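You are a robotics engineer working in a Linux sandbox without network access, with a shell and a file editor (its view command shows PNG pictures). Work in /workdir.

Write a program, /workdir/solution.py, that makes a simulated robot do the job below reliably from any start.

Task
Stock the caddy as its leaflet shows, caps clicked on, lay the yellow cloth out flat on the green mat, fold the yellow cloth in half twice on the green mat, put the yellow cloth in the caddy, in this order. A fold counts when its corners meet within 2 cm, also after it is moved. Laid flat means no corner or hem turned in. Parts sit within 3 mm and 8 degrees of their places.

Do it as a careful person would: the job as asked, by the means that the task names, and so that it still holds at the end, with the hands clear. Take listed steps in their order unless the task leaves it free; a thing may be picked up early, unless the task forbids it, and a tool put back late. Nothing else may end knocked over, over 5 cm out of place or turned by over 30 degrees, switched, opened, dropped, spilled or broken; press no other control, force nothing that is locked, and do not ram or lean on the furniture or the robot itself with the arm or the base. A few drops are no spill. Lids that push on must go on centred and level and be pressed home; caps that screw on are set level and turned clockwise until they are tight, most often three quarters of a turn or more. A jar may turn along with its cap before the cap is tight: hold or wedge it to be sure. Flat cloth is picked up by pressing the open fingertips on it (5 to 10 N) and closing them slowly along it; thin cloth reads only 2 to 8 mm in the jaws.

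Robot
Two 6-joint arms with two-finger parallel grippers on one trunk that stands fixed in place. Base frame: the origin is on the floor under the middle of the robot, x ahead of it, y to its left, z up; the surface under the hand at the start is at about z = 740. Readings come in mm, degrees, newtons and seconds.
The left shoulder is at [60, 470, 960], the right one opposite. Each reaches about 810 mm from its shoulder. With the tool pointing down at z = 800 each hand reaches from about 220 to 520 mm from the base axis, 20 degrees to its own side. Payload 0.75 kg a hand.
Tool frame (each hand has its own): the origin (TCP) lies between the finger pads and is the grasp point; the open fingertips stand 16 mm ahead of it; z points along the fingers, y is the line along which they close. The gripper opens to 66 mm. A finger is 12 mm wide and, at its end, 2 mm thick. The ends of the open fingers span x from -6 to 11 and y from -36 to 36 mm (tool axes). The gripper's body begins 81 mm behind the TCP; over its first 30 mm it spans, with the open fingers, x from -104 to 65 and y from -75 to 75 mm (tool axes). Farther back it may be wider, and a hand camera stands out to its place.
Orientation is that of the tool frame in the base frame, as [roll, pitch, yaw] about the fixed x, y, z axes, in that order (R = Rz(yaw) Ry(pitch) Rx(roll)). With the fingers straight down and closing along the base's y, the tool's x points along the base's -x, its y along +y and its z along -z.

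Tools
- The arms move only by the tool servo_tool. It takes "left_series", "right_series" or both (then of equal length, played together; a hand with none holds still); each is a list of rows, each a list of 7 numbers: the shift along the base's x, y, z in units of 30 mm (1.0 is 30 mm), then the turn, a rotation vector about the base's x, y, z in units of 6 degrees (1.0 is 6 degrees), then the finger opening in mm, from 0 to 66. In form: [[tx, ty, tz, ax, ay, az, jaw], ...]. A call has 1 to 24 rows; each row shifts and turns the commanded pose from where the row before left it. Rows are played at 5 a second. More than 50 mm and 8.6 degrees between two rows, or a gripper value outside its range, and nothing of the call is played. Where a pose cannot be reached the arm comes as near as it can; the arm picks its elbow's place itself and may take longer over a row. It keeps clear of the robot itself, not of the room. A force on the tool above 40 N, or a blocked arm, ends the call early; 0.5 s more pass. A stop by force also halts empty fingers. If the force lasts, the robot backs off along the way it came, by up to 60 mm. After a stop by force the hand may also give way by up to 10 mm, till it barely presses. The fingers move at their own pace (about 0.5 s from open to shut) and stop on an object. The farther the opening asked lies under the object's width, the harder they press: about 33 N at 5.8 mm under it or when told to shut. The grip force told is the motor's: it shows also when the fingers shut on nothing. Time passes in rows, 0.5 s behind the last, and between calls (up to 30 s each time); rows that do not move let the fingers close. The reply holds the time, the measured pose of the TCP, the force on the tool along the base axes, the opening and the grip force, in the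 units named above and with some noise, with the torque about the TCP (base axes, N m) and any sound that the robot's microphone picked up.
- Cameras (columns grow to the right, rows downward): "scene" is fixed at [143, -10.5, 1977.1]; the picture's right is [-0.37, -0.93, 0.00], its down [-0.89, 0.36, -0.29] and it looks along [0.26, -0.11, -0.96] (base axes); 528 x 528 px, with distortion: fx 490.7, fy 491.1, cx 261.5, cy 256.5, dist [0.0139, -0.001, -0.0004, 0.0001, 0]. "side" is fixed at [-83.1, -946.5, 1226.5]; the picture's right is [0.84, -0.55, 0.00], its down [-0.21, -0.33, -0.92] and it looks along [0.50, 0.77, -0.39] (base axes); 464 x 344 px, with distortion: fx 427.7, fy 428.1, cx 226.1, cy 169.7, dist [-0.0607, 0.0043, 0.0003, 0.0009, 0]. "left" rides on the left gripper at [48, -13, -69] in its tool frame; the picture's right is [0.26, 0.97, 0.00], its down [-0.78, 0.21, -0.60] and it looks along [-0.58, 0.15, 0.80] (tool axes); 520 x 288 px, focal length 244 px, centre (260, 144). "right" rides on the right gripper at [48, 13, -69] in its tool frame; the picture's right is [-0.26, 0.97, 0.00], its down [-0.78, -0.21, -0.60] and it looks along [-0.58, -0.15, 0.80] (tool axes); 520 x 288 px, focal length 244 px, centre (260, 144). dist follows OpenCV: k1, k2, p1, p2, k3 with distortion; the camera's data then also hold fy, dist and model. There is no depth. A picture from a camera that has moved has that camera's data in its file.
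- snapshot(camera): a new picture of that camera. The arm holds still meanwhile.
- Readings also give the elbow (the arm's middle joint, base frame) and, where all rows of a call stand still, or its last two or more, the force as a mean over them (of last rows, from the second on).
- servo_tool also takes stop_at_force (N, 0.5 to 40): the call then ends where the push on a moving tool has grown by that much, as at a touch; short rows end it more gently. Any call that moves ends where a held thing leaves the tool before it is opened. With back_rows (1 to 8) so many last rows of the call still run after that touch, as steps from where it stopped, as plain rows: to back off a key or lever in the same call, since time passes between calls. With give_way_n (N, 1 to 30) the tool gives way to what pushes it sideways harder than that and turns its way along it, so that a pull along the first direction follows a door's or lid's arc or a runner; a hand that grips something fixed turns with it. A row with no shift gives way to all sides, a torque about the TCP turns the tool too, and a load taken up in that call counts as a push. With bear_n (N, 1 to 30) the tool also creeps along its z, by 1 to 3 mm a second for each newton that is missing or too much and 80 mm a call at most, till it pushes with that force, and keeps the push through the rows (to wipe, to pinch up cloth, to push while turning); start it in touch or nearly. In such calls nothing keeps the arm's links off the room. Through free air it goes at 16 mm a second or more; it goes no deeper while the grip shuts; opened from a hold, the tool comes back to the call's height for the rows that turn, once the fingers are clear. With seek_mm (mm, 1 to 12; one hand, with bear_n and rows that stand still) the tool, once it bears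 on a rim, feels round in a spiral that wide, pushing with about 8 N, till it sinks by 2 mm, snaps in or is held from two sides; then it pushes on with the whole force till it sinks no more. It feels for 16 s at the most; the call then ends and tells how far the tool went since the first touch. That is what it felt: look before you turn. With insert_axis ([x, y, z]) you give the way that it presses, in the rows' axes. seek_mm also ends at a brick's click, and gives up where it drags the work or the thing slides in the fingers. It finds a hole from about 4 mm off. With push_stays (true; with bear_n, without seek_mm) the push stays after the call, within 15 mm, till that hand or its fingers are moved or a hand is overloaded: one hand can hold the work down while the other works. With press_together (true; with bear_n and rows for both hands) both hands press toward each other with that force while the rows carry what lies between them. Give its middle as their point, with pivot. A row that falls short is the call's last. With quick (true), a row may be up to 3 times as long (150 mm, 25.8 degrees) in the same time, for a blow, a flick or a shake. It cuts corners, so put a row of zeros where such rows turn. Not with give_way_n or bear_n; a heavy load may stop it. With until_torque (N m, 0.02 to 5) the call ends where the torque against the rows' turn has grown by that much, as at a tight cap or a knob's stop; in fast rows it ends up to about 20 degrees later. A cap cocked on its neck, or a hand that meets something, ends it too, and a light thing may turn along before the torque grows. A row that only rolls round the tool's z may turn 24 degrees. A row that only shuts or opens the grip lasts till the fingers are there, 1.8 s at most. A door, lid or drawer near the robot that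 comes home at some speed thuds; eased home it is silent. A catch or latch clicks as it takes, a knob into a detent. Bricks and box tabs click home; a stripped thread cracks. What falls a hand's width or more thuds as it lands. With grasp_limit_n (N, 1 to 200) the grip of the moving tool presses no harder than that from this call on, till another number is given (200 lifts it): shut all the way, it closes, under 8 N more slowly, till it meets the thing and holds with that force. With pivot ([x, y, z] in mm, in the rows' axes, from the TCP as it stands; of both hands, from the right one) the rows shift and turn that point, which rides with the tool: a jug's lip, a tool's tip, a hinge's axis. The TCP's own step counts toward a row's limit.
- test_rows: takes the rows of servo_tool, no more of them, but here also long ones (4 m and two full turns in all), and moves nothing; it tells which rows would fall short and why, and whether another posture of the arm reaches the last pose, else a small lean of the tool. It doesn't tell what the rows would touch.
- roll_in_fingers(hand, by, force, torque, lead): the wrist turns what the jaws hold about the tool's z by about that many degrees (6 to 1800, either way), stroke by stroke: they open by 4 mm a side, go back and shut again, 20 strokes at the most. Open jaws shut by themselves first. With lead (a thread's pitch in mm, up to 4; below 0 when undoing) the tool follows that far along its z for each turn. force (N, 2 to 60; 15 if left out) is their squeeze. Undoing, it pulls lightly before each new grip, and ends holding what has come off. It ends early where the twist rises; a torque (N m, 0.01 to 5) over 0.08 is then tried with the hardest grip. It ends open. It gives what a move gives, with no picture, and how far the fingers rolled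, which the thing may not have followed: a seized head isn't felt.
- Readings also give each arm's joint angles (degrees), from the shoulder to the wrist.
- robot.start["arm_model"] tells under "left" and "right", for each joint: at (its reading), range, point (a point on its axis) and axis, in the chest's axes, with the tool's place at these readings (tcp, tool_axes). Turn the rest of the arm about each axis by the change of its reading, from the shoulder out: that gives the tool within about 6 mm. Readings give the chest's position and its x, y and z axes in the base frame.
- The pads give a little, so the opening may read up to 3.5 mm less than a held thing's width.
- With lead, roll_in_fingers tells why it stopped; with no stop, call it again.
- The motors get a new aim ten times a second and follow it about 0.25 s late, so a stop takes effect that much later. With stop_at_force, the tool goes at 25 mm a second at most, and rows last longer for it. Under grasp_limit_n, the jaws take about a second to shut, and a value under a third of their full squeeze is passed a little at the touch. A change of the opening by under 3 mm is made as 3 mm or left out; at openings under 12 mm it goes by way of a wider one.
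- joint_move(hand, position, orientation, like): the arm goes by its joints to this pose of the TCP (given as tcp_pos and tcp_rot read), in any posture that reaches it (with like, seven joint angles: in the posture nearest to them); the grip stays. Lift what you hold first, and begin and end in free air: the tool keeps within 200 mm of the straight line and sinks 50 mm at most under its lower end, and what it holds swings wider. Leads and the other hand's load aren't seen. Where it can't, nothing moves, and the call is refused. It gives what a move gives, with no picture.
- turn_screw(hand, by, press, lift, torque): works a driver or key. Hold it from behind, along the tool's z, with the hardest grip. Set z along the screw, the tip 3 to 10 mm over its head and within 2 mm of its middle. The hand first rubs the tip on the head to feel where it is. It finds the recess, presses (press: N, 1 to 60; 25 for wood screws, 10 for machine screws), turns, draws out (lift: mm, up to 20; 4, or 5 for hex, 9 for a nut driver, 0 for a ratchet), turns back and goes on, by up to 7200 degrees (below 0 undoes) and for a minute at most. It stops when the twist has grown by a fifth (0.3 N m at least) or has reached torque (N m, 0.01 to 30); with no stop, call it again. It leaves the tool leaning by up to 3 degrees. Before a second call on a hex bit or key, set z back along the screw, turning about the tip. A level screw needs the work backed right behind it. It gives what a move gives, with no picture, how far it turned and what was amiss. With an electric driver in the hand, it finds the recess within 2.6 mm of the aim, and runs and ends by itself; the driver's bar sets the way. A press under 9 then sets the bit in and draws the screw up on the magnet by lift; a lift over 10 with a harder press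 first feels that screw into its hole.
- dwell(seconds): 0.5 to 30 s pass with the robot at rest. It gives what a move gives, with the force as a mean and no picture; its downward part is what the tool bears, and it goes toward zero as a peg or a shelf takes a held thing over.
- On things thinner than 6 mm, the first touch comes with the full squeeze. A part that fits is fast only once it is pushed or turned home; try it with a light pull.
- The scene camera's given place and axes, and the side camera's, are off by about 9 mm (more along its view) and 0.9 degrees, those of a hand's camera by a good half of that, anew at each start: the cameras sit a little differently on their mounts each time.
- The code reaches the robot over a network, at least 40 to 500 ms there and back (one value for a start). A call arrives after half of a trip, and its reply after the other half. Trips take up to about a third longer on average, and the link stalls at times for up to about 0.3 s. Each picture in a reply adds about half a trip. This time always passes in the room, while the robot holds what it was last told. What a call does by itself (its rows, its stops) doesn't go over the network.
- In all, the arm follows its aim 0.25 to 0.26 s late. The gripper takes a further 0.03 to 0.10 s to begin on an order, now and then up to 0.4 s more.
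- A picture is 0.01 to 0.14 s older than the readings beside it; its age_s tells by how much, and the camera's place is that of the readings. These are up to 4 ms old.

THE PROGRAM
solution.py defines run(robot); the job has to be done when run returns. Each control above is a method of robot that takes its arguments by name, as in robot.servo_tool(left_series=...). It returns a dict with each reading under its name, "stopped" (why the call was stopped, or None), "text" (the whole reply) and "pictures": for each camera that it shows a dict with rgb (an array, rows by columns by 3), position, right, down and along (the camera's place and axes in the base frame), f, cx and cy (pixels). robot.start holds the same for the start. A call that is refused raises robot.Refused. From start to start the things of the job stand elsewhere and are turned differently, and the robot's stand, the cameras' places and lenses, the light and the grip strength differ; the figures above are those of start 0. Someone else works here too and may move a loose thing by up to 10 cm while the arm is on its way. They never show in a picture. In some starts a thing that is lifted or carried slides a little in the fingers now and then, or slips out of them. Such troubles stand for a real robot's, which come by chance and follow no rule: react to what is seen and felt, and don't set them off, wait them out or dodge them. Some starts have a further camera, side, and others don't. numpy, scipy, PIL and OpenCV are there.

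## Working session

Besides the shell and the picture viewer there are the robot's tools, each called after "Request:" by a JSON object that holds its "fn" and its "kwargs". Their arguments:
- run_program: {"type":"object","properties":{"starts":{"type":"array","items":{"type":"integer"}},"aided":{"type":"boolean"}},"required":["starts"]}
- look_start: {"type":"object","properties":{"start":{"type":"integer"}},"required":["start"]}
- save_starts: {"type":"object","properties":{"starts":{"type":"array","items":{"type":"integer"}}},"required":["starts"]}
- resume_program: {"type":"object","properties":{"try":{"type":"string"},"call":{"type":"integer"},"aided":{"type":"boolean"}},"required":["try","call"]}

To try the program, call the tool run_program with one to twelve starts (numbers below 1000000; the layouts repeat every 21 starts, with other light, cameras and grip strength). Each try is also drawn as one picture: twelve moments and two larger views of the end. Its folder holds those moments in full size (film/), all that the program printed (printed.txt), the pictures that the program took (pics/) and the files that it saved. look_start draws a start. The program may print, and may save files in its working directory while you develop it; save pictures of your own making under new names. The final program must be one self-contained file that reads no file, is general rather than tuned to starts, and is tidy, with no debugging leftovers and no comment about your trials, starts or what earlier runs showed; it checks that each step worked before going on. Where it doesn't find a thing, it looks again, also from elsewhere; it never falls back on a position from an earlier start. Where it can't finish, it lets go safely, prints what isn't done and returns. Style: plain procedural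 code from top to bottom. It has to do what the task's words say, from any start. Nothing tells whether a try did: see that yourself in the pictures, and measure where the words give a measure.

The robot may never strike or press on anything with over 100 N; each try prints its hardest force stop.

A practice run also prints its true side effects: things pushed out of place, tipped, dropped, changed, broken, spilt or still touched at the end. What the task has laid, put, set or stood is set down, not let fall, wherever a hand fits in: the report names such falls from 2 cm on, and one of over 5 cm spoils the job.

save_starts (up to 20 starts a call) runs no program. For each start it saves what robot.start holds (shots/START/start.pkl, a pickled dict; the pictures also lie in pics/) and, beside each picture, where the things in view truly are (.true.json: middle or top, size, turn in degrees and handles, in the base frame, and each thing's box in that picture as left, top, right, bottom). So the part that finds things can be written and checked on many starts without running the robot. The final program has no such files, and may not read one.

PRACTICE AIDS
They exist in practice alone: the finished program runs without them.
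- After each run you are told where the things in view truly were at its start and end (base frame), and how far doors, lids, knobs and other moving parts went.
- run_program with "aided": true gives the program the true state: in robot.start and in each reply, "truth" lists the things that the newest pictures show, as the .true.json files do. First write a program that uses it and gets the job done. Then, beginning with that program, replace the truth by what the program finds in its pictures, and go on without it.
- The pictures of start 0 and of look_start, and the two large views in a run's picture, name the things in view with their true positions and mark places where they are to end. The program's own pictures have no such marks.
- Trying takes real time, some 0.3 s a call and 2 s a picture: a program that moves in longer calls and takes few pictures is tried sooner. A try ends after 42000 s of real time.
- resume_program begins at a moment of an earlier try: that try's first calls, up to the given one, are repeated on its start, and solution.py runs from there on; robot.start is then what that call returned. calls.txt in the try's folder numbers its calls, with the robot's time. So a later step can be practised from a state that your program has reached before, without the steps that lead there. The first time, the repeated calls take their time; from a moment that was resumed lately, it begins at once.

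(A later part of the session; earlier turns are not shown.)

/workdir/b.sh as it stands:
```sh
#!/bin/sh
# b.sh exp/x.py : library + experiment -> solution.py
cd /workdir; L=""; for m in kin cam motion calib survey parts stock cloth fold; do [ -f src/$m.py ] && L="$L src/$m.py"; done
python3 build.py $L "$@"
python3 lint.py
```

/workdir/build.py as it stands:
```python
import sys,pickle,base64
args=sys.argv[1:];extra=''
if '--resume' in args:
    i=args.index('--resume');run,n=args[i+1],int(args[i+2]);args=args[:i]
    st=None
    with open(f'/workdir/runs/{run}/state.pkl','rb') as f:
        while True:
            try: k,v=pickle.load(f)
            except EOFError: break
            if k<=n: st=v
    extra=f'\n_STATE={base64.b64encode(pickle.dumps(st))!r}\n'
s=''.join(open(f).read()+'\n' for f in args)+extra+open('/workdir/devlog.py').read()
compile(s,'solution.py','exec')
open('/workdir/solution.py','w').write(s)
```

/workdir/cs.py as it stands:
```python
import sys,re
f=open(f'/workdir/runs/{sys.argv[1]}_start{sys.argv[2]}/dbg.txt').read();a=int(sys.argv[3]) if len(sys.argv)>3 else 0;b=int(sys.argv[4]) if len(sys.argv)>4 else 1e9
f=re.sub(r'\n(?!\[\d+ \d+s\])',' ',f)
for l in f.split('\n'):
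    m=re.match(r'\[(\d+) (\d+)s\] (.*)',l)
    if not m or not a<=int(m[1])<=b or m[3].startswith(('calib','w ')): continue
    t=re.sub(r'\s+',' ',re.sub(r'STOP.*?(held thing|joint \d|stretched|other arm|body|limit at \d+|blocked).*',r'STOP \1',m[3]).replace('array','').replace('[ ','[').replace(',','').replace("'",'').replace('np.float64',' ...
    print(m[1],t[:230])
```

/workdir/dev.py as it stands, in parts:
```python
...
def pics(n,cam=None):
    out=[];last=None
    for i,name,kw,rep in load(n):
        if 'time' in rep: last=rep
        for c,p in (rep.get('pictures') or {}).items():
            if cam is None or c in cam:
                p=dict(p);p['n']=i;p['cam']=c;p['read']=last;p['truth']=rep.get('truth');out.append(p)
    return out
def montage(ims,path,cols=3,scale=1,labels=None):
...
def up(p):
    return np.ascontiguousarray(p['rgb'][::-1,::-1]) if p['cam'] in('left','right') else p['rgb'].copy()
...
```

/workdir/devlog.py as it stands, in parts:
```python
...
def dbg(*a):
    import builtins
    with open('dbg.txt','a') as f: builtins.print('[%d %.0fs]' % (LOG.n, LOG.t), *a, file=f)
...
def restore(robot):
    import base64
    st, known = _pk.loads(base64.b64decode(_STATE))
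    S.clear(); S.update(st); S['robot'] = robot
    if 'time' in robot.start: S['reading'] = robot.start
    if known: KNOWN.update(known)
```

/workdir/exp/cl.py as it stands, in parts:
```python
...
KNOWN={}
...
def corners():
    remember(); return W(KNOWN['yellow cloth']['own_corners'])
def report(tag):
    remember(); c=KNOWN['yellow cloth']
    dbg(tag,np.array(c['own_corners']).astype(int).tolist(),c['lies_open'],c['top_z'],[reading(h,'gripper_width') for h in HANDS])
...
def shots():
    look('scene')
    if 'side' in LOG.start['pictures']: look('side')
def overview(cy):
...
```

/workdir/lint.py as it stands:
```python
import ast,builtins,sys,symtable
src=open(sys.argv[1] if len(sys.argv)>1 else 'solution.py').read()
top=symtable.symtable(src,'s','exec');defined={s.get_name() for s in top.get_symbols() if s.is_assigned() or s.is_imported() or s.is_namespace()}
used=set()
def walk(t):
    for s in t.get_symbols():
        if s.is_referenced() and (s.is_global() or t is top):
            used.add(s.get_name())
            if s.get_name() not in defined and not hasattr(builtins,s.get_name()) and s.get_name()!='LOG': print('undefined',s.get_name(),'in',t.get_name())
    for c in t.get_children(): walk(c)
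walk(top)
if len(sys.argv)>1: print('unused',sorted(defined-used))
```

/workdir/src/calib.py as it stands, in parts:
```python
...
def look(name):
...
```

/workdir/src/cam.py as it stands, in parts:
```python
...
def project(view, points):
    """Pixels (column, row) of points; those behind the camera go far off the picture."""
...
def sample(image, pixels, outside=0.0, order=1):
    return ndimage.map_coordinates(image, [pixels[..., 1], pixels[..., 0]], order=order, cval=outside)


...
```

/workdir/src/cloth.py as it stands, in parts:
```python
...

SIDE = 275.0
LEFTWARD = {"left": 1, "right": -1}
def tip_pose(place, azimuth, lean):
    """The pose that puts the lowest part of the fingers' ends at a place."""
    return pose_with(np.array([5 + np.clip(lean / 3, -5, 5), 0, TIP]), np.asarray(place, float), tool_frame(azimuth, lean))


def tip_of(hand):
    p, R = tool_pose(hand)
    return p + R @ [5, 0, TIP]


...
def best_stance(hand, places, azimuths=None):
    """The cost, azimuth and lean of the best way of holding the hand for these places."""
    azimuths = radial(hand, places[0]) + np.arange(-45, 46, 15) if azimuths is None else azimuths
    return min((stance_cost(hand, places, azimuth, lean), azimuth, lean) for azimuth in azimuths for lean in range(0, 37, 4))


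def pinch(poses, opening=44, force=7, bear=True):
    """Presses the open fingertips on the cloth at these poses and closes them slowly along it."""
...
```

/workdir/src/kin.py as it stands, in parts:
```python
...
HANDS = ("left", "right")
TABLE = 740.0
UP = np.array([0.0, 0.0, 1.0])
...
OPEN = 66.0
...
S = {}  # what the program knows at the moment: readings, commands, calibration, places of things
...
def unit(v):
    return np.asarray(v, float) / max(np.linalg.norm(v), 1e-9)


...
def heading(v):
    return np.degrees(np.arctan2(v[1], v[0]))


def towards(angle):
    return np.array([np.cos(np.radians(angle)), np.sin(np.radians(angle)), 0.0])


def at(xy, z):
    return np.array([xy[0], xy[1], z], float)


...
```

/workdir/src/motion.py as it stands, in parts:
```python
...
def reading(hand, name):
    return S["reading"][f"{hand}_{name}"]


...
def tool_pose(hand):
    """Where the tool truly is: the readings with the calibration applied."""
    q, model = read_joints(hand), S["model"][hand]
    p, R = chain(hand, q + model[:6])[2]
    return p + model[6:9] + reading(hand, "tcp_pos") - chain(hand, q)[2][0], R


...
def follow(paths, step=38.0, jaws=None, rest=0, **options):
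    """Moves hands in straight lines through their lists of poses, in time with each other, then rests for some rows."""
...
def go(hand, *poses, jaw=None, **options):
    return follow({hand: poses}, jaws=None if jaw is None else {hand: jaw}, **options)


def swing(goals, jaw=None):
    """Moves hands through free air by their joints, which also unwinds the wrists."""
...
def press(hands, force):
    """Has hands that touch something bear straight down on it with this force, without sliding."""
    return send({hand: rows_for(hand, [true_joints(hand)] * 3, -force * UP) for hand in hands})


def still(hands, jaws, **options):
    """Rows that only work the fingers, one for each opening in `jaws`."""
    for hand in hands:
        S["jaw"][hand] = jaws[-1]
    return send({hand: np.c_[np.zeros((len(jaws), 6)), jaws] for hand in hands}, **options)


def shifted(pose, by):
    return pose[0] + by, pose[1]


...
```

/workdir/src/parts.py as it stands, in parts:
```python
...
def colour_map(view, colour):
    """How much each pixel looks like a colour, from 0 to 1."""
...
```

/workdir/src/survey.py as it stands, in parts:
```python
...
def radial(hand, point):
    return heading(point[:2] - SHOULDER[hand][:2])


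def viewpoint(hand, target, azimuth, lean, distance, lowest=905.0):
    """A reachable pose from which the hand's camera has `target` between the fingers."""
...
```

View /workdir/v/a.jpg

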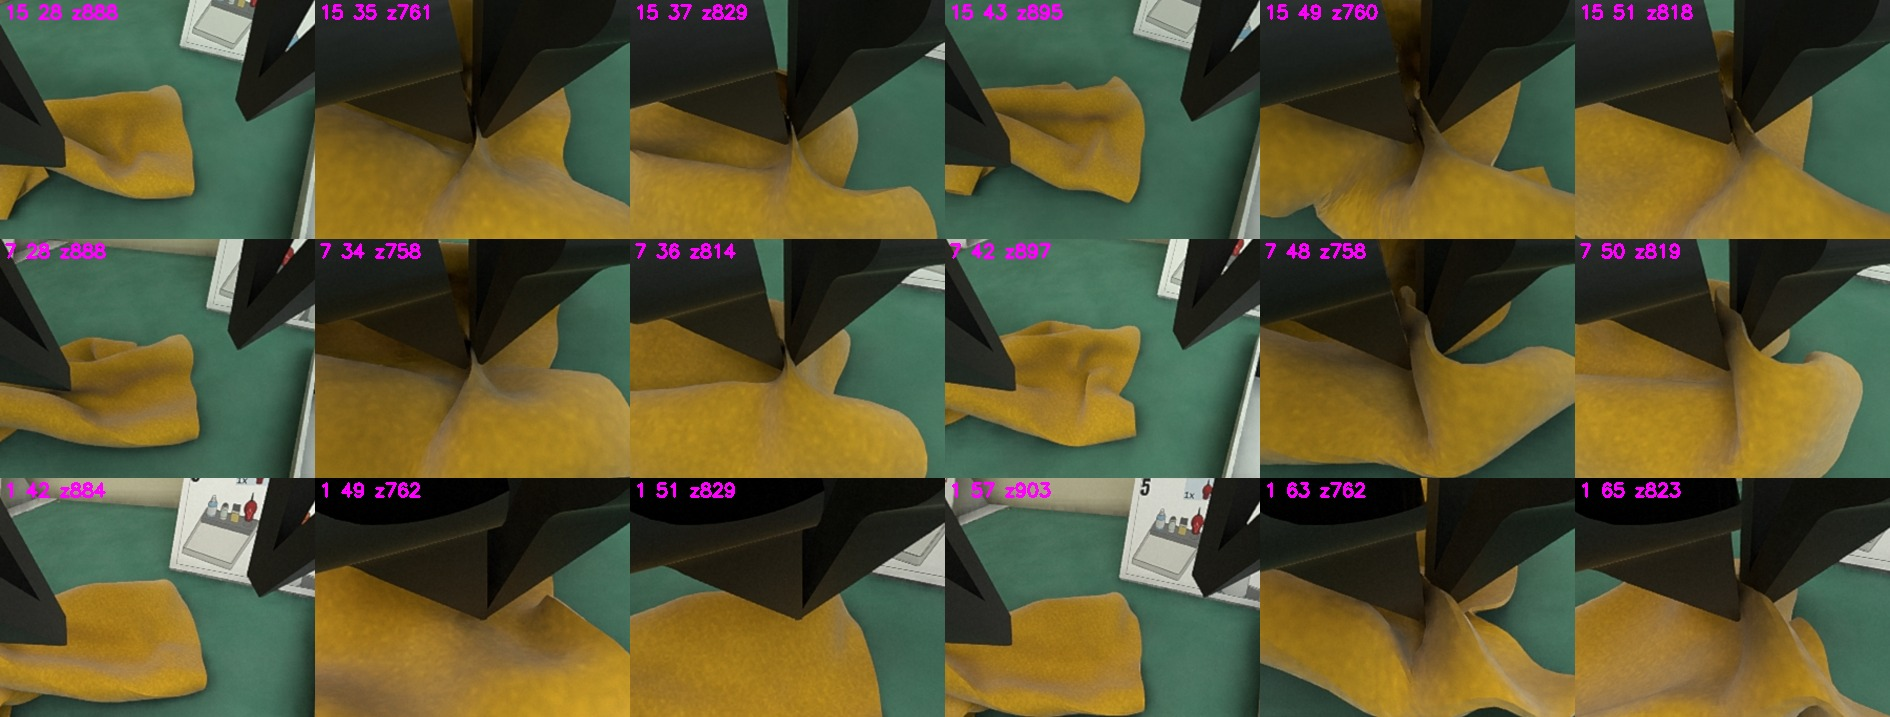

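```bash
cd /workdir && for s in 7 6; do python3 cs.py 014 $s | grep -E "span|STOP held" | cut -c1-80; done
cat >> src/cloth.py <<'E'


def span():
    return np.linalg.norm(tip_of("left") - tip_of("right"))


def stretch(most=370):
    """Draws the hands apart until the cloth between them holds them back."""
    held_back = 0
    for step in range(16):
        before, along = span(), unit(tip_of("left") - tip_of("right"))
        done = follow({hand: [shifted(tool_pose(hand), 7 * LEFTWARD[hand] * along)] for hand in HANDS})
        held_back = held_back + 1 if step and span() - before < 6.5 else 0
        dbg("span", round(span()), reading("left", "contact_force"), reading("right", "contact_force"))
        if not done or held_back == 2 or span() > most:
            break


def overlook(middle):
    swing({hand: viewpoint(hand, middle, -55 * LEFTWARD[hand], -8, 470) for hand in HANDS}, OPEN)
    return [look(hand) for hand in HANDS]
E
cat > exp/c4.py <<'E'
def edge_pinch(a,b,others,back=10,side=28):
    along=unit(at(a-b,0)); inward=np.cross(along,UP); inward*=np.sign(inward@(others-a))
    return {'left':at(a-side*along+back*inward,TABLE),'right':at(b+side*along+back*inward,TABLE)},heading(along)-90
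def pairs():
    c=corners(); o=np.argsort(c[:,0]); return sorted(c[o[:2]],key=lambda p:-p[1]),sorted(c[o[2:]],key=lambda p:-p[1])
def take_edge(src,dst,also=None):
    pts,az=edge_pinch(*src,np.mean(dst,0)); st={h:best_stance(h,[pts[h]]+([also[h]] if also else []),[az-LEFTWARD[h]*15]) for h in HANDS}; dbg('stance',st)
    poses={h:tip_pose(pts[h]-4*towards(radial(h,pts[h])),*st[h][1:]) for h in HANDS}
    swing({h:shifted(poses[h],130*UP-90*towards(st[h][1])) for h in HANDS},OPEN); look('left'); look('right')
    follow({h:[shifted(poses[h],60*UP)] for h in HANDS}); pinch(poses,44,6,False); look('left'); look('right'); report('pinched')
    return pts,st
def let_go(hands):
    press(hands,4); still(hands,[12,22,32,44,44]); [look(h) for h in hands]; report('opened')
    follow({h:[shifted(tool_pose(h),70*UP)] for h in hands})
def both(path,half,cy,**kw): return follow({h:[tip_pose((x,cy+LEFTWARD[h]*half,TABLE+z),-LEFTWARD[h]*az,lean) for x,z,az,lean in path] for h in HANDS},**kw)
def run(robot):
    restore(robot); cy=max(S['caddy'][1]+285,10); xn=S['caddy'][0]-242+35; mid=np.array([xn+130,cy,TABLE])
    overlook(mid)
    for it in range(2):
        near,far=pairs(); take_edge(*((far,near) if it==0 else (near,far)))
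        x0=tip_of('left')[0]/2+tip_of('right')[0]/2; half=span()/2
        if it==0: both([(x0-20,100,15,20),(xn+60,220,15,20),(xn+10,290,15,20)],half,cy,step=28)
        else: both([(x0+20,100,15,20),(xn+150,220,20,30),(xn+230,290,25,40)],half,cy,step=28)
        stretch(); half=span()/2-2; shots(); report('up')
        if it==0: both([(xn+20,255,15,20),(xn+120,120,15,20),(xn+200,45,15,20),(xn+255,3,15,20)],half,cy,step=25)
        else: both([(xn+235,255,25,40),(xn+140,120,15,25),(xn+65,45,15,15),(xn+10,3,15,10)],half,cy,step=25)
        shots(); report('laid'); let_go(HANDS); overlook(mid); report('flat')
        if KNOWN['yellow cloth']['lies_open']>0.9: break
    near,far=pairs(); dst,_=edge_pinch(*near,np.mean(far,0)); pts,st=take_edge(far,near,dst)
    paths={h:[tip_pose(pts[h]+(dst[h]-pts[h])*s+z*UP,st[h][1],st[h][2]+e) for s,z,e in ((.1,50,0),(.3,95,0),(.5,110,0),(.75,80,0),(.92,35,0),(1,8,0))] for h in HANDS}
    follow({h:p[:3] for h,p in paths.items()},step=25); shots(); look('left'); report('mid')
    follow({h:p[3:] for h,p in paths.items()},step=25); shots(); look('left'); look('right'); report('over')
    still(HANDS,[20,44,44]); look('left'); look('right'); follow({h:[shifted(tool_pose(h),70*UP)] for h in HANDS}); overlook(mid); shots(); report('fold1')
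E
./b.sh exp/cl.py exp/c4.py --resume 014_start1 93; tail -2 runs/014_start1/calls.txt | cut -c1-200
```

```text
54 span 167 corners 237 F [10.5 -9.6 3.6|10.8 11.3 3.1]
55 span 175 corners 251 F [11.7 -9.9 3.2|10.0 12.1 3.4]
56 STOP held thing
56 span 198 corners 227 F [1.0 -0.7 1.3|2.7 2.3 3.3]
57 span 211 corners 220 F [10.8 -8.1 2.8|10.7 9.4 2.6]
75 span 164 corners 220 F [10.6 -9.1 2.1|10.3 10.5 3.5]
76 span 175 corners 226 F [10.6 -8.1 1.5|11.1 12.9 2.1]
77 span 184 corners 229 F [11.6 -9.5 3.5|11.6 13.5 4.8]
78 span 190 corners 225 F [11.3 -11.5 2.8|10.6 13.8 3.6]
79 span 195 corners 234 F [11.1 -12.4 2.7|10.5 15.7 3.1]
80 span 199 corners 241 F [9.4 -13.7 2.2|10.7 17.0 3.1]
81 span 209 corners 235 F [10.4 -14.7 2.3|10.4 17.6 2.9]
82 span 235 corners 238 F [11.1 -10.8 1.7|11.3 14.5 3.0]
83 span 240 corners 223 F [9.8 -13.8 1.1|10.5 16.3 2.4]
84 STOP held thing
84 span 296 corners 255 F [4.8 -3.7 3.3|4.2 4.2 3.9]
undefined TAB in quick_prepare
92 143.6 s snapshot
93 146.1 s servo_tool
```

Request:
{"fn": "resume_program", "kwargs": {"try": "014_start1", "call": 93, "aided": true}}

```text
start 1: the program ran to its end; ended at 274 s after 82 calls; force stops 0; side effects: none; picture: runs/015_start1/film.png
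truly, at the start (base frame, mm): blue spray bottle middle [412.0, -444.0, 793.0], turned 9.0 degrees; swab tube middle [510.0, -413.0, 781.0], turned 136.0 degrees; yellow dusting brush middle [323.0, -205.0, 785.0], turned -73.0 degrees; red air puffer middle [404.0, 41.0, 796.0], turned -85.0 degrees; orange spray cap middle [329.0, -28.0, 752.0], turned -75.0 degrees; green swab lid middle [328.0, -149.0, 748.0], turned 165.0 degrees; yellow cloth middle [509.0, -32.0, 756.0], its own corners [[458.0, 3.0, 741.0], [438.0, -77.0, 749.0], [621.0, -75.0, 741.0], [522.0, 33.0, 741.0]], 27% lying open; green mat top [574.0, 16.0, 740.0], turned -90.0 degrees; caddy top [471.0, -260.0, 744.0], turned -90.0 degrees; white cleaning caddy middle [500.0, -260.0, 754.0], turned -90.0 degrees
truly, at the end (base frame, mm): blue spray bottle middle [412.0, -444.0, 793.0], turned 9.0 degrees; swab tube middle [510.0, -413.0, 781.0], turned 136.0 degrees; yellow dusting brush middle [323.0, -205.0, 785.0], turned -73.0 degrees; red air puffer middle [567.0, -574.0, 762.0], turned -3.0 degrees; orange spray cap middle [482.0, -537.0, 752.0], turned 136.0 degrees; green swab lid middle [482.0, -490.0, 747.0], turned 112.0 degrees; yellow cloth middle [324.0, 10.0, 750.0], its own corners [[333.0, 112.0, 752.0], [307.0, 123.0, 741.0], [296.0, -105.0, 741.0], [354.0, -76.0, 757.0]], 29% lying open; green mat top [574.0, 16.0, 740.0], turned -90.0 degrees; caddy top [471.0, -260.0, 744.0], turned -90.0 degrees
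```

```bash
cd /workdir; python3 cs.py 015 1 | cut -c1-140; python3 - <<'E'
from dev import *
P=pics('runs/015_start1',['side','left','right'])
print([(p['n'],p['cam'][0]) for p in P])
P=[p for p in P if p['cam']!='right' and p['n']>0]
montage([p['rgb'][:288,20:380] if p['cam']=='side' else up(p)[:,80:440] for p in P],'v/a.jpg',5,1.05,[p['n'] for p in P])
E
```

```text
3 stance {left: ((1.5371591571686536) (-23.192781116963502) 4) right: ((2.9103356842271895) (6.807218883036498) 4)}
12 STOP held thing
13 pinch [(left ([-1.7 -10. 0.4]) 2.1 [-1.3 0.2 0.6]) (right ([-1.9 6.3 -1.7]) 2.4 [0.1 0.3 1.0])]
15 pinched [[516 98 741|328 153 751|269 -73 741|484 -78 741]] 0.65 777.0 [2.1 2.4]
17 span 180 [5.5 -13.4 3.7|5.2 14.3 2.3]
18 span 185 [6.0 -17.1 3.3|4.5 16.5 0.4]
19 span 187 [5.4 -20.3 3.0|3.9 21.9 2.9]
20 up [[314 121 1037|284 103 792|287 -104 811|304 -66 1033]] 0.21 1074.0 [2.1 2.4]
22 laid [[558 118 746|295 93 741|323 -107 741|555 -64 750]] 0.78 790.0 [2.1 2.4]
26 opened [[567 126 741|298 95 741|323 -110 741|556 -87 741]] 0.83 766.0 [44.1 43.8]
28 STOP joint 5
30 flat [[567 126 741|298 95 741|323 -110 741|556 -87 741]] 0.82 767.0 [66.1 65.8]
30 stance {left: ((1.7248497424278848) (-7.547042531826079) 0) right: ((1.153144992135183) (22.45295746817392) 0)}
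39 pinch [(left ([-0.7 -1.9 1.3]) 2.1 [1.2 -2.6 12.0]) (right ([-6.2 -0.1 -1.6]) 1.8 [0.5 2.1 6.3])]
41 pinched [[563 138 741|293 85 741|304 -107 741|555 -88 741]] 0.77 770.0 [2.1 1.8]
43 span 151 [12.4 -11.9 2.7|11.8 14.9 2.5]
44 span 155 [12.5 -13.1 3.0|12.9 16.2 2.0]
45 span 157 [11.5 -15.2 3.1|12.8 18.1 2.0]
46 up [[551 139 799|526 114 1001|487 -71 983|541 -79 806]] 0.15 1046.0 [2.1 1.8]
48 laid [[534 146 741|301 117 741|292 -87 741|522 -73 741]] 0.66 779.0 [2.1 1.8]
50 STOP None [(right hand out of reach approached as far as the arm can "row 1 (row 1: the arm cant take that pose from this posture; short 
52 opened [[535 146 741|304 120 741|291 -101 741|516 -74 741]] 0.7 767.0 [12.2 11.9]
54 STOP joint 5
56 flat [[535 146 741|303 120 741|292 -101 741|516 -74 741]] 0.71 767.0 [66.1 65.8]
56 stance {left: ((1.607099570146831) (-19.43602411008399) 4) right: ((6.141796138568949) (10.563975889916009) 20)}
65 pinch [(left ([-2.7 -7.4 -0.3]) 2.4 [-1.4 -1.4 7.3]) (right ([-2.2 4. -2.1]) 3.8 [-0.6 0.8 7.8])]
67 pinched [[529 113 742|303 120 741|295 -103 741|519 -67 741]] 0.67 767.0 [2.4 3.8]
70 mid [[426 102 848|305 120 741|296 -104 741|418 -80 792]] 0.41 863.0 [2.4 1.4]
74 over [[324 88 760|305 121 741|296 -104 741|357 -80 757]] 0.29 778.0 [2.4 1.8]
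75 STOP None [(right hand out of reach approached as far as the arm can "row 1 (row 1: the arm cant take that pose from this posture; short 
79 STOP joint 5
82 fold1 [[333 112 752|307 123 741|296 -105 741|354 -76 757]] 0.29 771.0 [66.1 66.1]
[(2, 'l'), (3, 'r'), (5, 'l'), (6, 'r'), (14, 'l'), (15, 'r'), (25, 'l'), (26, 'r'), (29, 'l'), (30, 'r'), (32, 'l'), (33, 'r'), (40, 'l'), (41, 'r'), (51, 'l'), (52, 'r'), (55, 'l'), (56, 'r'), (58, 'l'), (59, 'r'), (66, 'l'), (67, 'r'), (70, 'l'), (73, 'l'), (74, 'r'), (76, 'l'), (77, 'r'), (80, 'l'), (81, 'r')]
```

View /workdir/v/a.jpg

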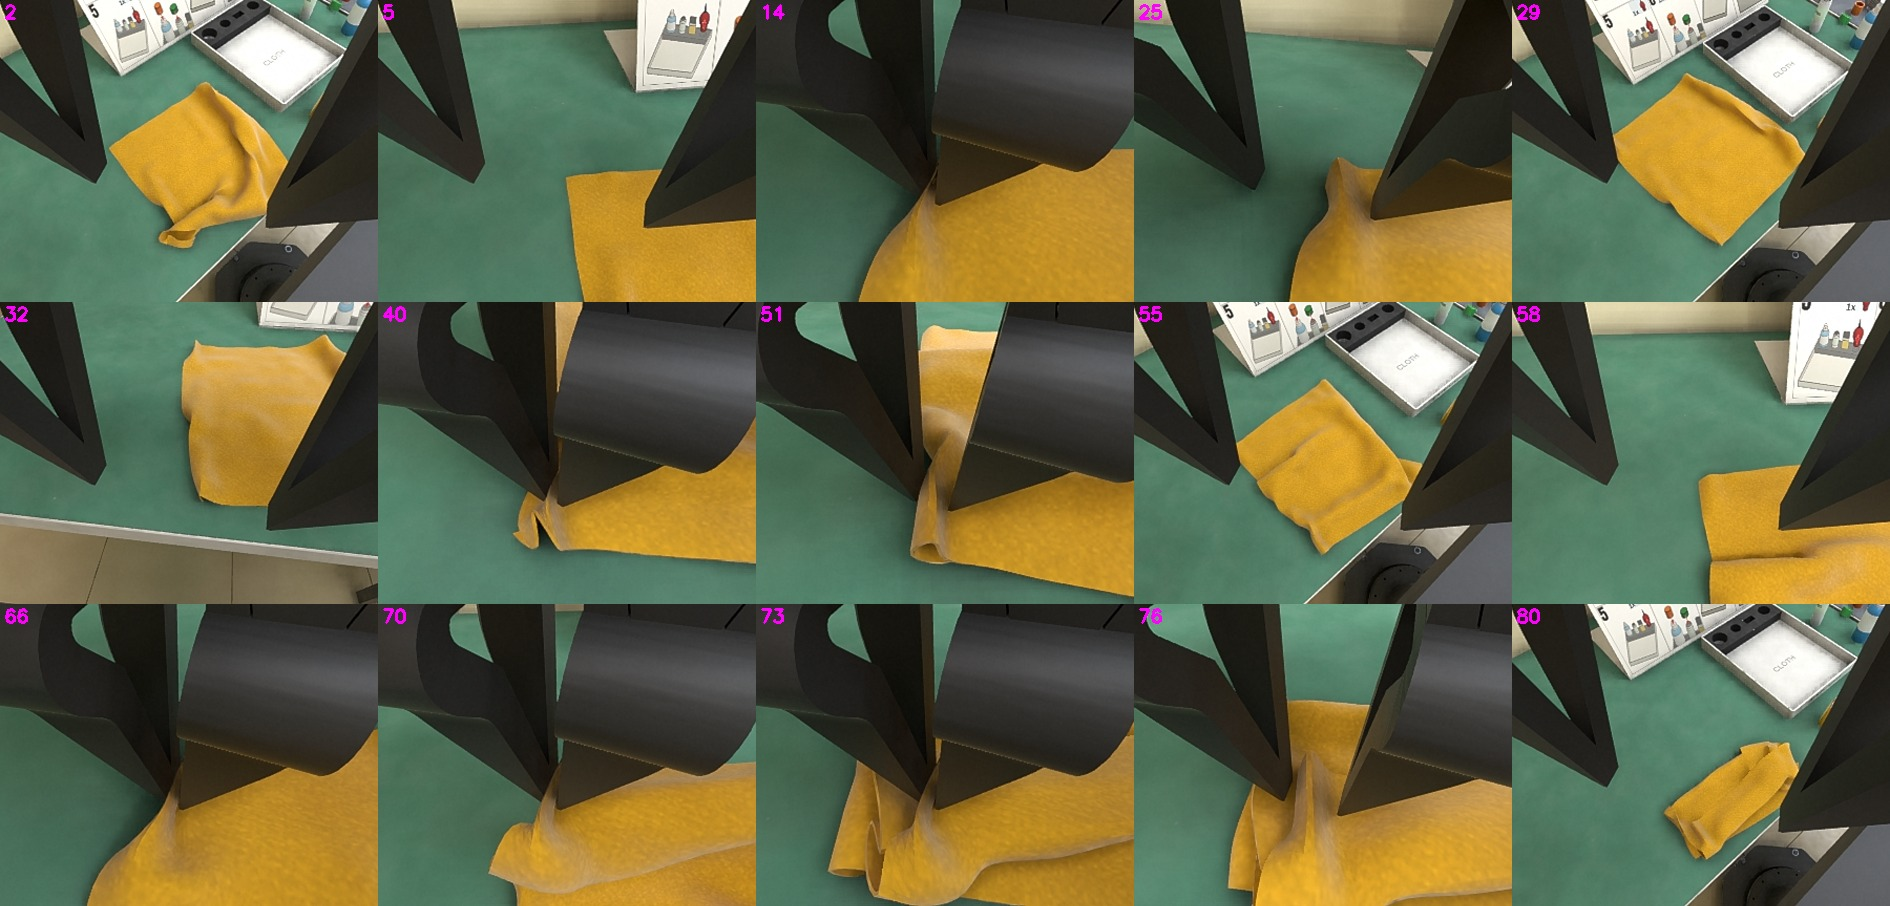

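```bash
cd /workdir
python3 - <<'E'
s=open('/workdir/exp/cl.py').read()
s=s.replace("    if 'side' in LOG.start['pictures']: look('side')","    try: look('side')\n    except Stuck: pass")
open('/workdir/exp/cl.py','w').write(s)
E
cat >> src/cloth.py <<'E'


CELL = 1.5


def cloth_map(views, middle, reach=270):
    """The mat seen from above round a place: how far each cell shows cloth, whether it is seen, and its place."""
    steps = np.arange(-reach, reach, CELL)
    places = np.dstack([*np.meshgrid(middle[0] + steps, middle[1] + steps, indexing="ij"), np.full((len(steps),) * 2, TABLE + 2)])
    cloth, mat = np.zeros((2, len(steps), len(steps)))
    for view in views:
        pixels = project(view, places)
        cloth += sample(colour_map(view, "cloth") * view["free"], pixels)
        mat += sample(colour_map(view, "mat") * view["free"], pixels)
    return cloth / np.maximum(cloth + mat, 0.3), cloth + mat > 0.3, places
E
cat > exp/c5.py <<'E'
def run(robot):
    restore(robot); h='left'
    for k,(x,inside,opening,force) in enumerate([(500,25,44,6),(440,15,44,6),(490,35,44,6),(430,38,36,6),(480,25,30,9),(440,10,30,9)]):
        p=np.array([x,125.,TABLE]); pose=tip_pose(p,-5,4)
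        swing({h:shifted(pose,130*UP-[90,0,0])},OPEN); v=look(h)
        m,seen,pl=cloth_map([v],p,70); row=len(m)//2; y=pl[row,np.flatnonzero(m[row]>.5).max(),1]
        p[1]=y-inside+opening/2; report('TRY %s hem %.0f'%((x,inside,opening,force),y)); pose=tip_pose(p,-5,4)
        go(h,shifted(pose,50*UP),jaw=opening)
        for z in (25,10,2): go(h,shifted(pose,z*UP),step=26)
        press([h],force); dbg('down',tip_of(h)-p,reading(h,'contact_force')); look(h)
        closing=list(np.arange(opening-4.5,3,-4.5))+[0,0,0]
        still([h],closing[:len(closing)//2],grasp_limit_n=200); look(h)
        still([h],closing[len(closing)//2:]) or still([h],[0,0,0]); look(h)
        go(h,shifted(pose,50*UP),step=18); look(h); report('lift')
        go(h,shifted(pose,14*UP+[0,8,0]),step=25); still([h],[44,44]); look(h); go(h,shifted(pose,60*UP))
E
./b.sh exp/cl.py exp/c5.py --resume 014_start1 93
```

```text
undefined TAB in quick_prepare
```

Request:
{"fn": "resume_program", "kwargs": {"try": "014_start1", "call": 93, "aided": true}}

```text
start 1: the program ran to its end; ended at 281 s after 108 calls; force stops 0; side effects: none; picture: runs/016_start1/film.png
truly, at the start (base frame, mm): blue spray bottle middle [412.0, -444.0, 793.0], turned 9.0 degrees; swab tube middle [510.0, -413.0, 781.0], turned 136.0 degrees; yellow dusting brush middle [323.0, -205.0, 785.0], turned -73.0 degrees; red air puffer middle [404.0, 41.0, 796.0], turned -85.0 degrees; orange spray cap middle [329.0, -28.0, 752.0], turned -75.0 degrees; green swab lid middle [328.0, -149.0, 748.0], turned 165.0 degrees; yellow cloth middle [509.0, -32.0, 756.0], its own corners [[458.0, 3.0, 741.0], [438.0, -77.0, 749.0], [621.0, -75.0, 741.0], [522.0, 33.0, 741.0]], 27% lying open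; green mat top [574.0, 16.0, 740.0], turned -90.0 degrees; caddy top [471.0, -260.0, 744.0], turned -90.0 degrees; white cleaning caddy middle [500.0, -260.0, 754.0], turned -90.0 degrees
truly, at the end (base frame, mm): blue spray bottle middle [412.0, -444.0, 793.0], turned 9.0 degrees; swab tube middle [510.0, -413.0, 781.0], turned 136.0 degrees; yellow dusting brush middle [323.0, -205.0, 785.0], turned -73.0 degrees; red air puffer middle [567.0, -574.0, 762.0], turned -3.0 degrees; orange spray cap middle [482.0, -537.0, 752.0], turned 136.0 degrees; green swab lid middle [482.0, -490.0, 747.0], turned 112.0 degrees; yellow cloth middle [388.0, 40.0, 746.0], its own corners [[521.0, 188.0, 741.0], [322.0, 161.0, 750.0], [269.0, -74.0, 741.0], [495.0, -102.0, 742.0]], 74% lying open; green mat top [574.0, 16.0, 740.0], turned -90.0 degrees; caddy top [471.0, -260.0, 744.0], turned -90.0 degrees; brass thumb nut middle [357.0, -570.0, 750.0], turned -90.0 degrees; burnt processor middle [262.0, -583.0, 755.0], turned -90.0 degrees; pink chip rest middle [262.0, -583.0, 746.0], turned -90.0 degrees; brass thumb nut middle [357.0, -626.0, 750.0], turned -90.0 degrees; finned aluminium block middle [447.0, -599.0, 757.0], turned -87.0 degrees; white cleaning caddy middle [500.0, -260.0, 754.0], turned -90.0 degrees; black clamp bar middle [257.0, -768.0, 744.0], turned -88.0 degrees
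```

```bash
cd /workdir; python3 cs.py 016 1 | sed -E 's/\[\[([^|]*)\|.*\]\]/c0 \1/' | cut -c1-100; python3 - <<'E'
from dev import *
P=pics('runs/016_start1',['left'])
P=[p for i,p in enumerate([p for p in P if p['n']>0]) if i%6]
montage([up(p)[110:270,150:390] for p in P],'v/a.jpg',5,1.25,[p['n'] for p in P])
E
```

```text
2 TRY (500 25 44 6) hem 134 c0 527 132 741 0.69 773.0 [65.5 65.5]
7 down [4.4 -1.1 0.3|-4.0 2.5 7.0]
14 lift c0 525 142 741 0.7 771.0 [0.0 65.5]
20 TRY (440 15 44 6) hem 145 c0 525 142 741 0.7 771.0 [65.8 65.5]
25 down [-0.4 -0.6 0.3|-1.8 1.6 7.5]
32 lift c0 521 151 741 0.71 768.0 [0.0 65.5]
38 TRY (490 35 44 6) hem 154 c0 521 151 741 0.71 768.0 [65.8 65.5]
43 down [3.4 -0.1 0.5|2.1 -1.3 5.3]
50 lift c0 519 139 785 0.7 800.0 [2.4 65.5]
56 TRY (430 38 36 6) hem 166 c0 520 167 741 0.72 767.0 [66.1 65.5]
61 down [0.9 -1.3 0.2|8.0 -5.5 12.4]
63 STOP held thing
68 lift c0 520 161 741 0.72 767.0 [0.0 65.5]
74 TRY (480 25 30 9) hem 164 c0 520 161 741 0.72 767.0 [66.1 65.5]
79 down [-0.2 -1.6 -0.2|0.6 -0.1 13.1]
86 lift c0 517 165 785 0.71 798.0 [2.1 65.5]
92 TRY (440 10 30 9) hem 184 c0 520 183 741 0.73 766.0 [65.8 65.5]
97 down [2.2 -1.9 0.2|-4.6 2.6 12.1]
104 lift c0 521 188 741 0.74 765.0 [0.0 65.5]
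```

View /workdir/v/a.jpg

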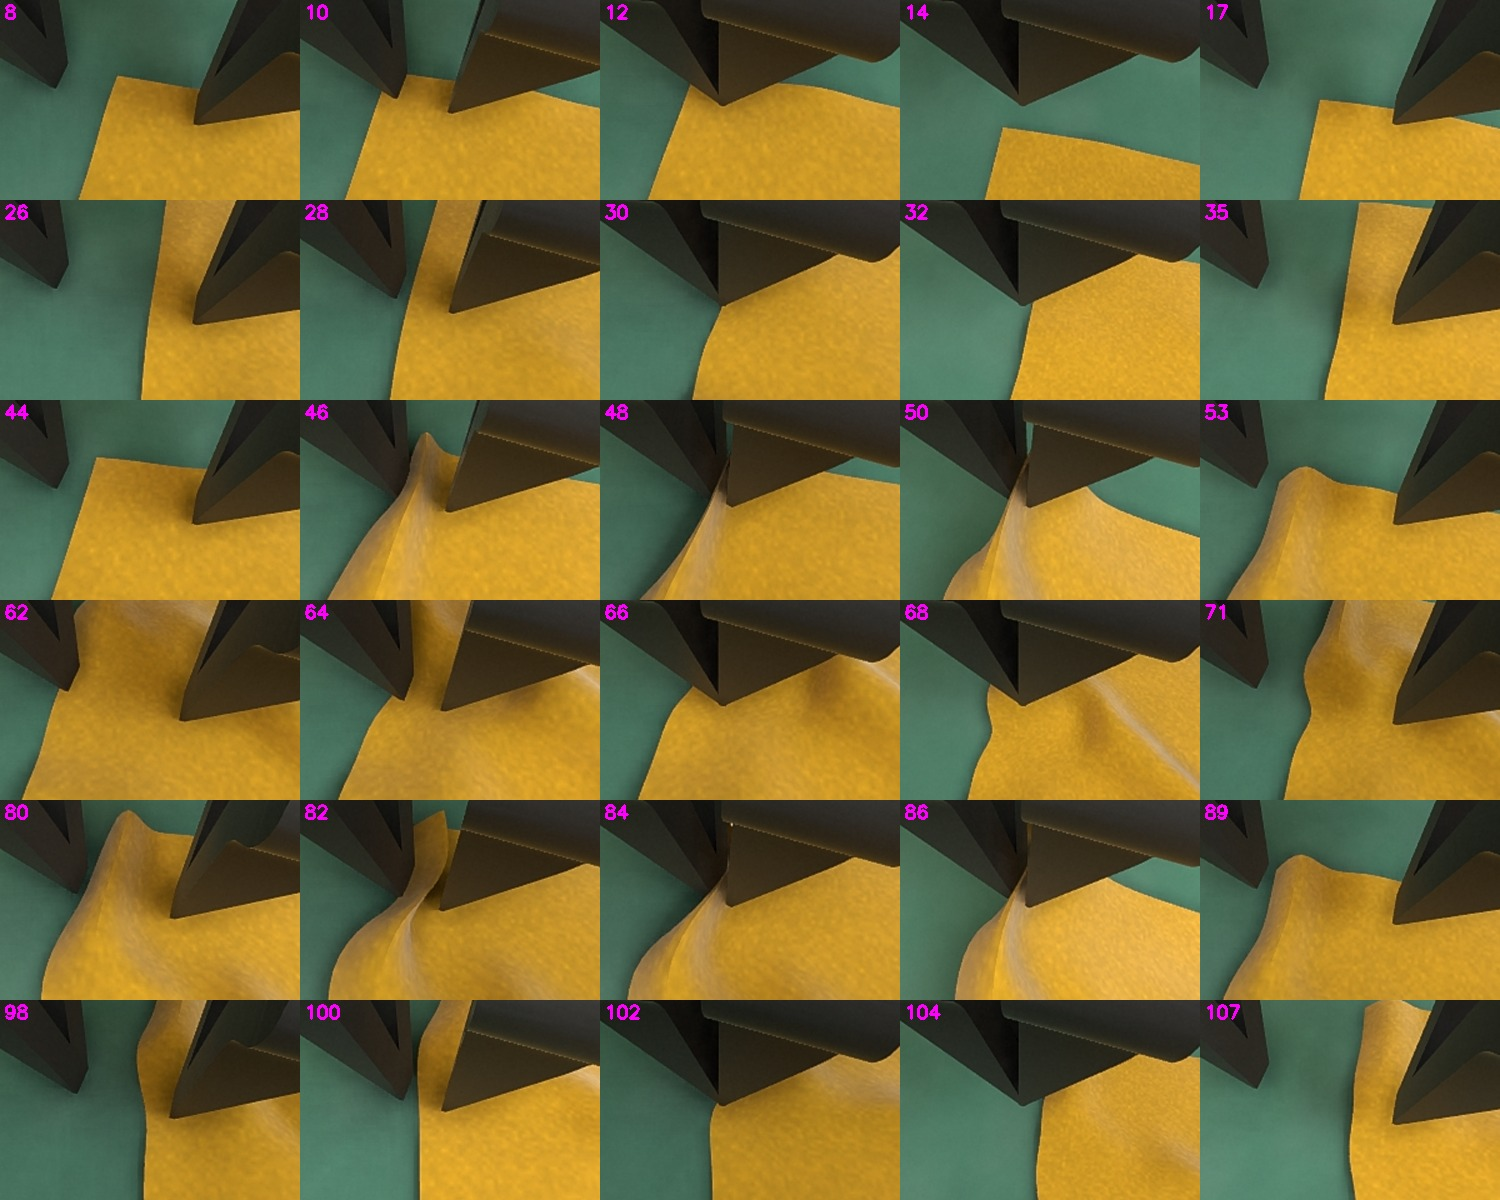

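```bash
cd /workdir
sed -i 's/^SIDE = 275.0/SIDE = 300.0/' src/cloth.py
cat >> src/cloth.py <<'E'


def crossing(chart, start, direction, reach=90):
    """Where a line from a point on the cloth leaves it."""
    cloth, _, places = chart
    line = start + np.arange(0, reach, 0.5)[:, None] * direction
    on = sample(cloth, ((line - places[0, 0])[:, 1::-1]) / CELL) > 0.5
    return line[np.flatnonzero(on).max(initial=0)]
E
cat > exp/cf.py <<'E'
def pairs():
    c=corners(); o=np.argsort(c[:,0]); return sorted(c[o[:2]],key=lambda p:-p[1]),sorted(c[o[2:]],key=lambda p:-p[1])
def frames(src,dst):
    a=unit(at(src[1]-src[0],0)); inward=np.cross(a,UP); inward*=np.sign(inward@(np.mean(dst,0)-src[0]))
    return {'left':(at(src[0],TABLE),a,inward),'right':(at(src[1],TABLE),-a,inward)}
def hem_point(h,fr,view,side=12):
    c,along,inward=fr; chart=cloth_map([view],c,110)
    p=crossing(chart,c+45*along+38*inward,-along)+side*along
    return crossing(chart,p,-inward)
def take(fr,also={},opening=50,inside=44,force=7,side=12,off=0,least=1.0):
    hands=list(fr)
    st={h:best_stance(h,[fr[h][0]+12*fr[h][1]+20*fr[h][2]]+also.get(h,[]),[heading(fr[h][1])+LEFTWARD[h]*k for k in ((off,) if off else (0,10,20))]) for h in hands}; dbg('stance',[np.round(v).tolist() for v in st.values()])
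    pts={}
    for attempt in range(3):
        swing({h:viewpoint(h,fr[h][0]+15*fr[h][1]+15*fr[h][2],st[h][1],st[h][2],200,800) for h in hands},OPEN)
        for h in hands: pts[h]=hem_point(h,fr[h],look(h),side)
        poses={h:tip_pose(at(pts[h]+(inside-opening/2)*fr[h][2],TABLE)-2*towards(radial(h,pts[h])),*st[h][1:]) for h in hands}
        follow({h:[shifted(poses[h],55*UP)] for h in hands}); pinch(poses,opening,force,False); [look(h) for h in hands]; report('pinched')
        hands=[h for h in hands if reading(h,'gripper_width')<least]
        if not hands: break
        still(hands,[opening]); follow({h:[shifted(poses[h],60*UP)] for h in hands}); opening+=6; inside+=6; force+=2
    return pts,st
def both(path,half,cy,**kw): return follow({h:[tip_pose((x,cy+LEFTWARD[h]*half,TABLE+z),-LEFTWARD[h]*az,lean) for x,z,az,lean in path] for h in HANDS},**kw)
def away(hands,up=70):
    [look(h) for h in hands]; follow({h:[shifted(tool_pose(h),up*UP)] for h in hands})
E
cat > exp/c6.py <<'E'
def run(robot):
    restore(robot); cy=S['caddy'][1]+290; xn=S['caddy'][0]-242+24; mid=np.array([xn+150,cy,TABLE])
    near,far=pairs(); take(frames(far,near))
    x0=tip_of('left')[0]/2+tip_of('right')[0]/2; half=span()/2
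    both([(x0-30,100,85,8),(xn+60,220,85,8),(xn-25,290,85,8)],half,cy,step=28)
    stretch(); half=span()/2-1; shots(); report('up')
    both([(xn-20,262,85,8),(xn+35,215,85,8),(xn+145,95,85,10),(xn+215,40,85,14),(xn+262,22,85,16)],half,cy,step=25)
    shots(); report('laid'); still(HANDS,[50,50]); away(HANDS); overlook(mid); shots(); report('flat')
    near,far=pairs(); f1=frames(near,far); f2=frames(far,near)
    pts,st=take(f1,{h:[f2[h][0]+12*f2[h][1]+30*f2[h][2]] for h in HANDS})
    a={h:at(tip_of(h),TABLE) for h in HANDS}; b={h:f2[h][0]+12*f2[h][1]+30*f2[h][2] for h in HANDS}
    paths={h:[tip_pose(a[h]+(b[h]-a[h])*s+z*UP,*st[h][1:]) for s,z in ((.1,50),(.3,95),(.5,110),(.75,85),(.92,45),(1,25))] for h in HANDS}
    follow({h:p[:3] for h,p in paths.items()},step=25); shots(); look('left'); report('mid')
    follow({h:p[3:] for h,p in paths.items()},step=25); shots(); look('left'); look('right'); report('over')
    still(HANDS,[50,50]); away(HANDS); overlook(mid); shots(); report('fold1')
E
./b.sh exp/cl.py exp/cf.py exp/c6.py --resume 014_start1 93
```

```text
undefined TAB in quick_prepare
```

Request:
{"fn": "resume_program", "kwargs": {"try": "014_start1", "call": 93, "aided": true}}

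```text
start 1: the program crashed; ended at 224 s after 59 calls; force stops 0; side effects: none; picture: runs/017_start1/film.png
truly, at the start (base frame, mm): blue spray bottle middle [412.0, -444.0, 793.0], turned 9.0 degrees; swab tube middle [510.0, -413.0, 781.0], turned 136.0 degrees; yellow dusting brush middle [323.0, -205.0, 785.0], turned -73.0 degrees; red air puffer middle [404.0, 41.0, 796.0], turned -85.0 degrees; orange spray cap middle [329.0, -28.0, 752.0], turned -75.0 degrees; green swab lid middle [328.0, -149.0, 748.0], turned 165.0 degrees; yellow cloth middle [509.0, -32.0, 756.0], its own corners [[458.0, 3.0, 741.0], [438.0, -77.0, 749.0], [621.0, -75.0, 741.0], [522.0, 33.0, 741.0]], 27% lying open; green mat top [574.0, 16.0, 740.0], turned -90.0 degrees; caddy top [471.0, -260.0, 744.0], turned -90.0 degrees; white cleaning caddy middle [500.0, -260.0, 754.0], turned -90.0 degrees
truly, at the end (base frame, mm): blue spray bottle middle [412.0, -444.0, 793.0], turned 9.0 degrees; swab tube middle [510.0, -413.0, 781.0], turned 136.0 degrees; yellow dusting brush middle [323.0, -205.0, 785.0], turned -73.0 degrees; red air puffer middle [567.0, -574.0, 762.0], turned -3.0 degrees; orange spray cap middle [482.0, -537.0, 752.0], turned 136.0 degrees; green swab lid middle [482.0, -490.0, 747.0], turned 112.0 degrees; yellow cloth middle [497.0, 36.0, 748.0], its own corners [[565.0, 169.0, 741.0], [536.0, 164.0, 752.0], [539.0, 23.0, 757.0], [504.0, -39.0, 741.0]], 41% lying open; green mat top [574.0, 16.0, 740.0], turned -90.0 degrees; caddy top [471.0, -260.0, 744.0], turned -90.0 degrees; white cleaning caddy middle [500.0, -260.0, 754.0], turned -90.0 degrees; caddy leaflet middle [750.0, -194.0, 873.0], turned -90.0 degrees
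Traceback (most recent call last):
  File "solution.py", line 213, in call
    reply = getattr(S["robot"], tool)(**arguments)
  File "solution.py", line 1483, in g
    rep = f(**kw); s.n += 1
Refused: it found no way there; nothing moved

During handling of the above exception, another exception occurred:

Traceback (most recent call last):
  File "solution.py", line 1497, in run
    _run(lg)
    ~~~~^^^^
  File "solution.py", line 1467, in run
    still(HANDS,[50,50]); away(HANDS); overlook(mid); shots(); report('fold1')
                                       ~~~~~~~~^^^^^
  File "solution.py", line 1362, in overlook
    swing({hand: viewpoint(hand, middle, -55 * LEFTWARD[hand], -8, 470) for hand in HANDS}, OPEN)
    ~~~~~^^^^^^^^^^^^^^^^^^^^^^^^^^^^^^^^^^^^^^^^^^^^^^^^^^^^^^^^^^^^^^^^^^^^^^^^^^^^^^^^^^^^^^^^
  File "solution.py", line 332, in swing
    call("joint_move", hand=hand, position=p.tolist(), like=like.tolist(),
    ~~~~^^^^^^^^^^^^^^^^^^^^^^^^^^^^^^^^^^^^^^^^^^^^^^^^^^^^^^^^^^^^^^^^^^
  File "solution.py", line 215, in call
    raise Stuck(f"{tool} was refused: {refusal}")
<run_path>.Stuck: joint_move was refused: it found no way there; nothing moved
```

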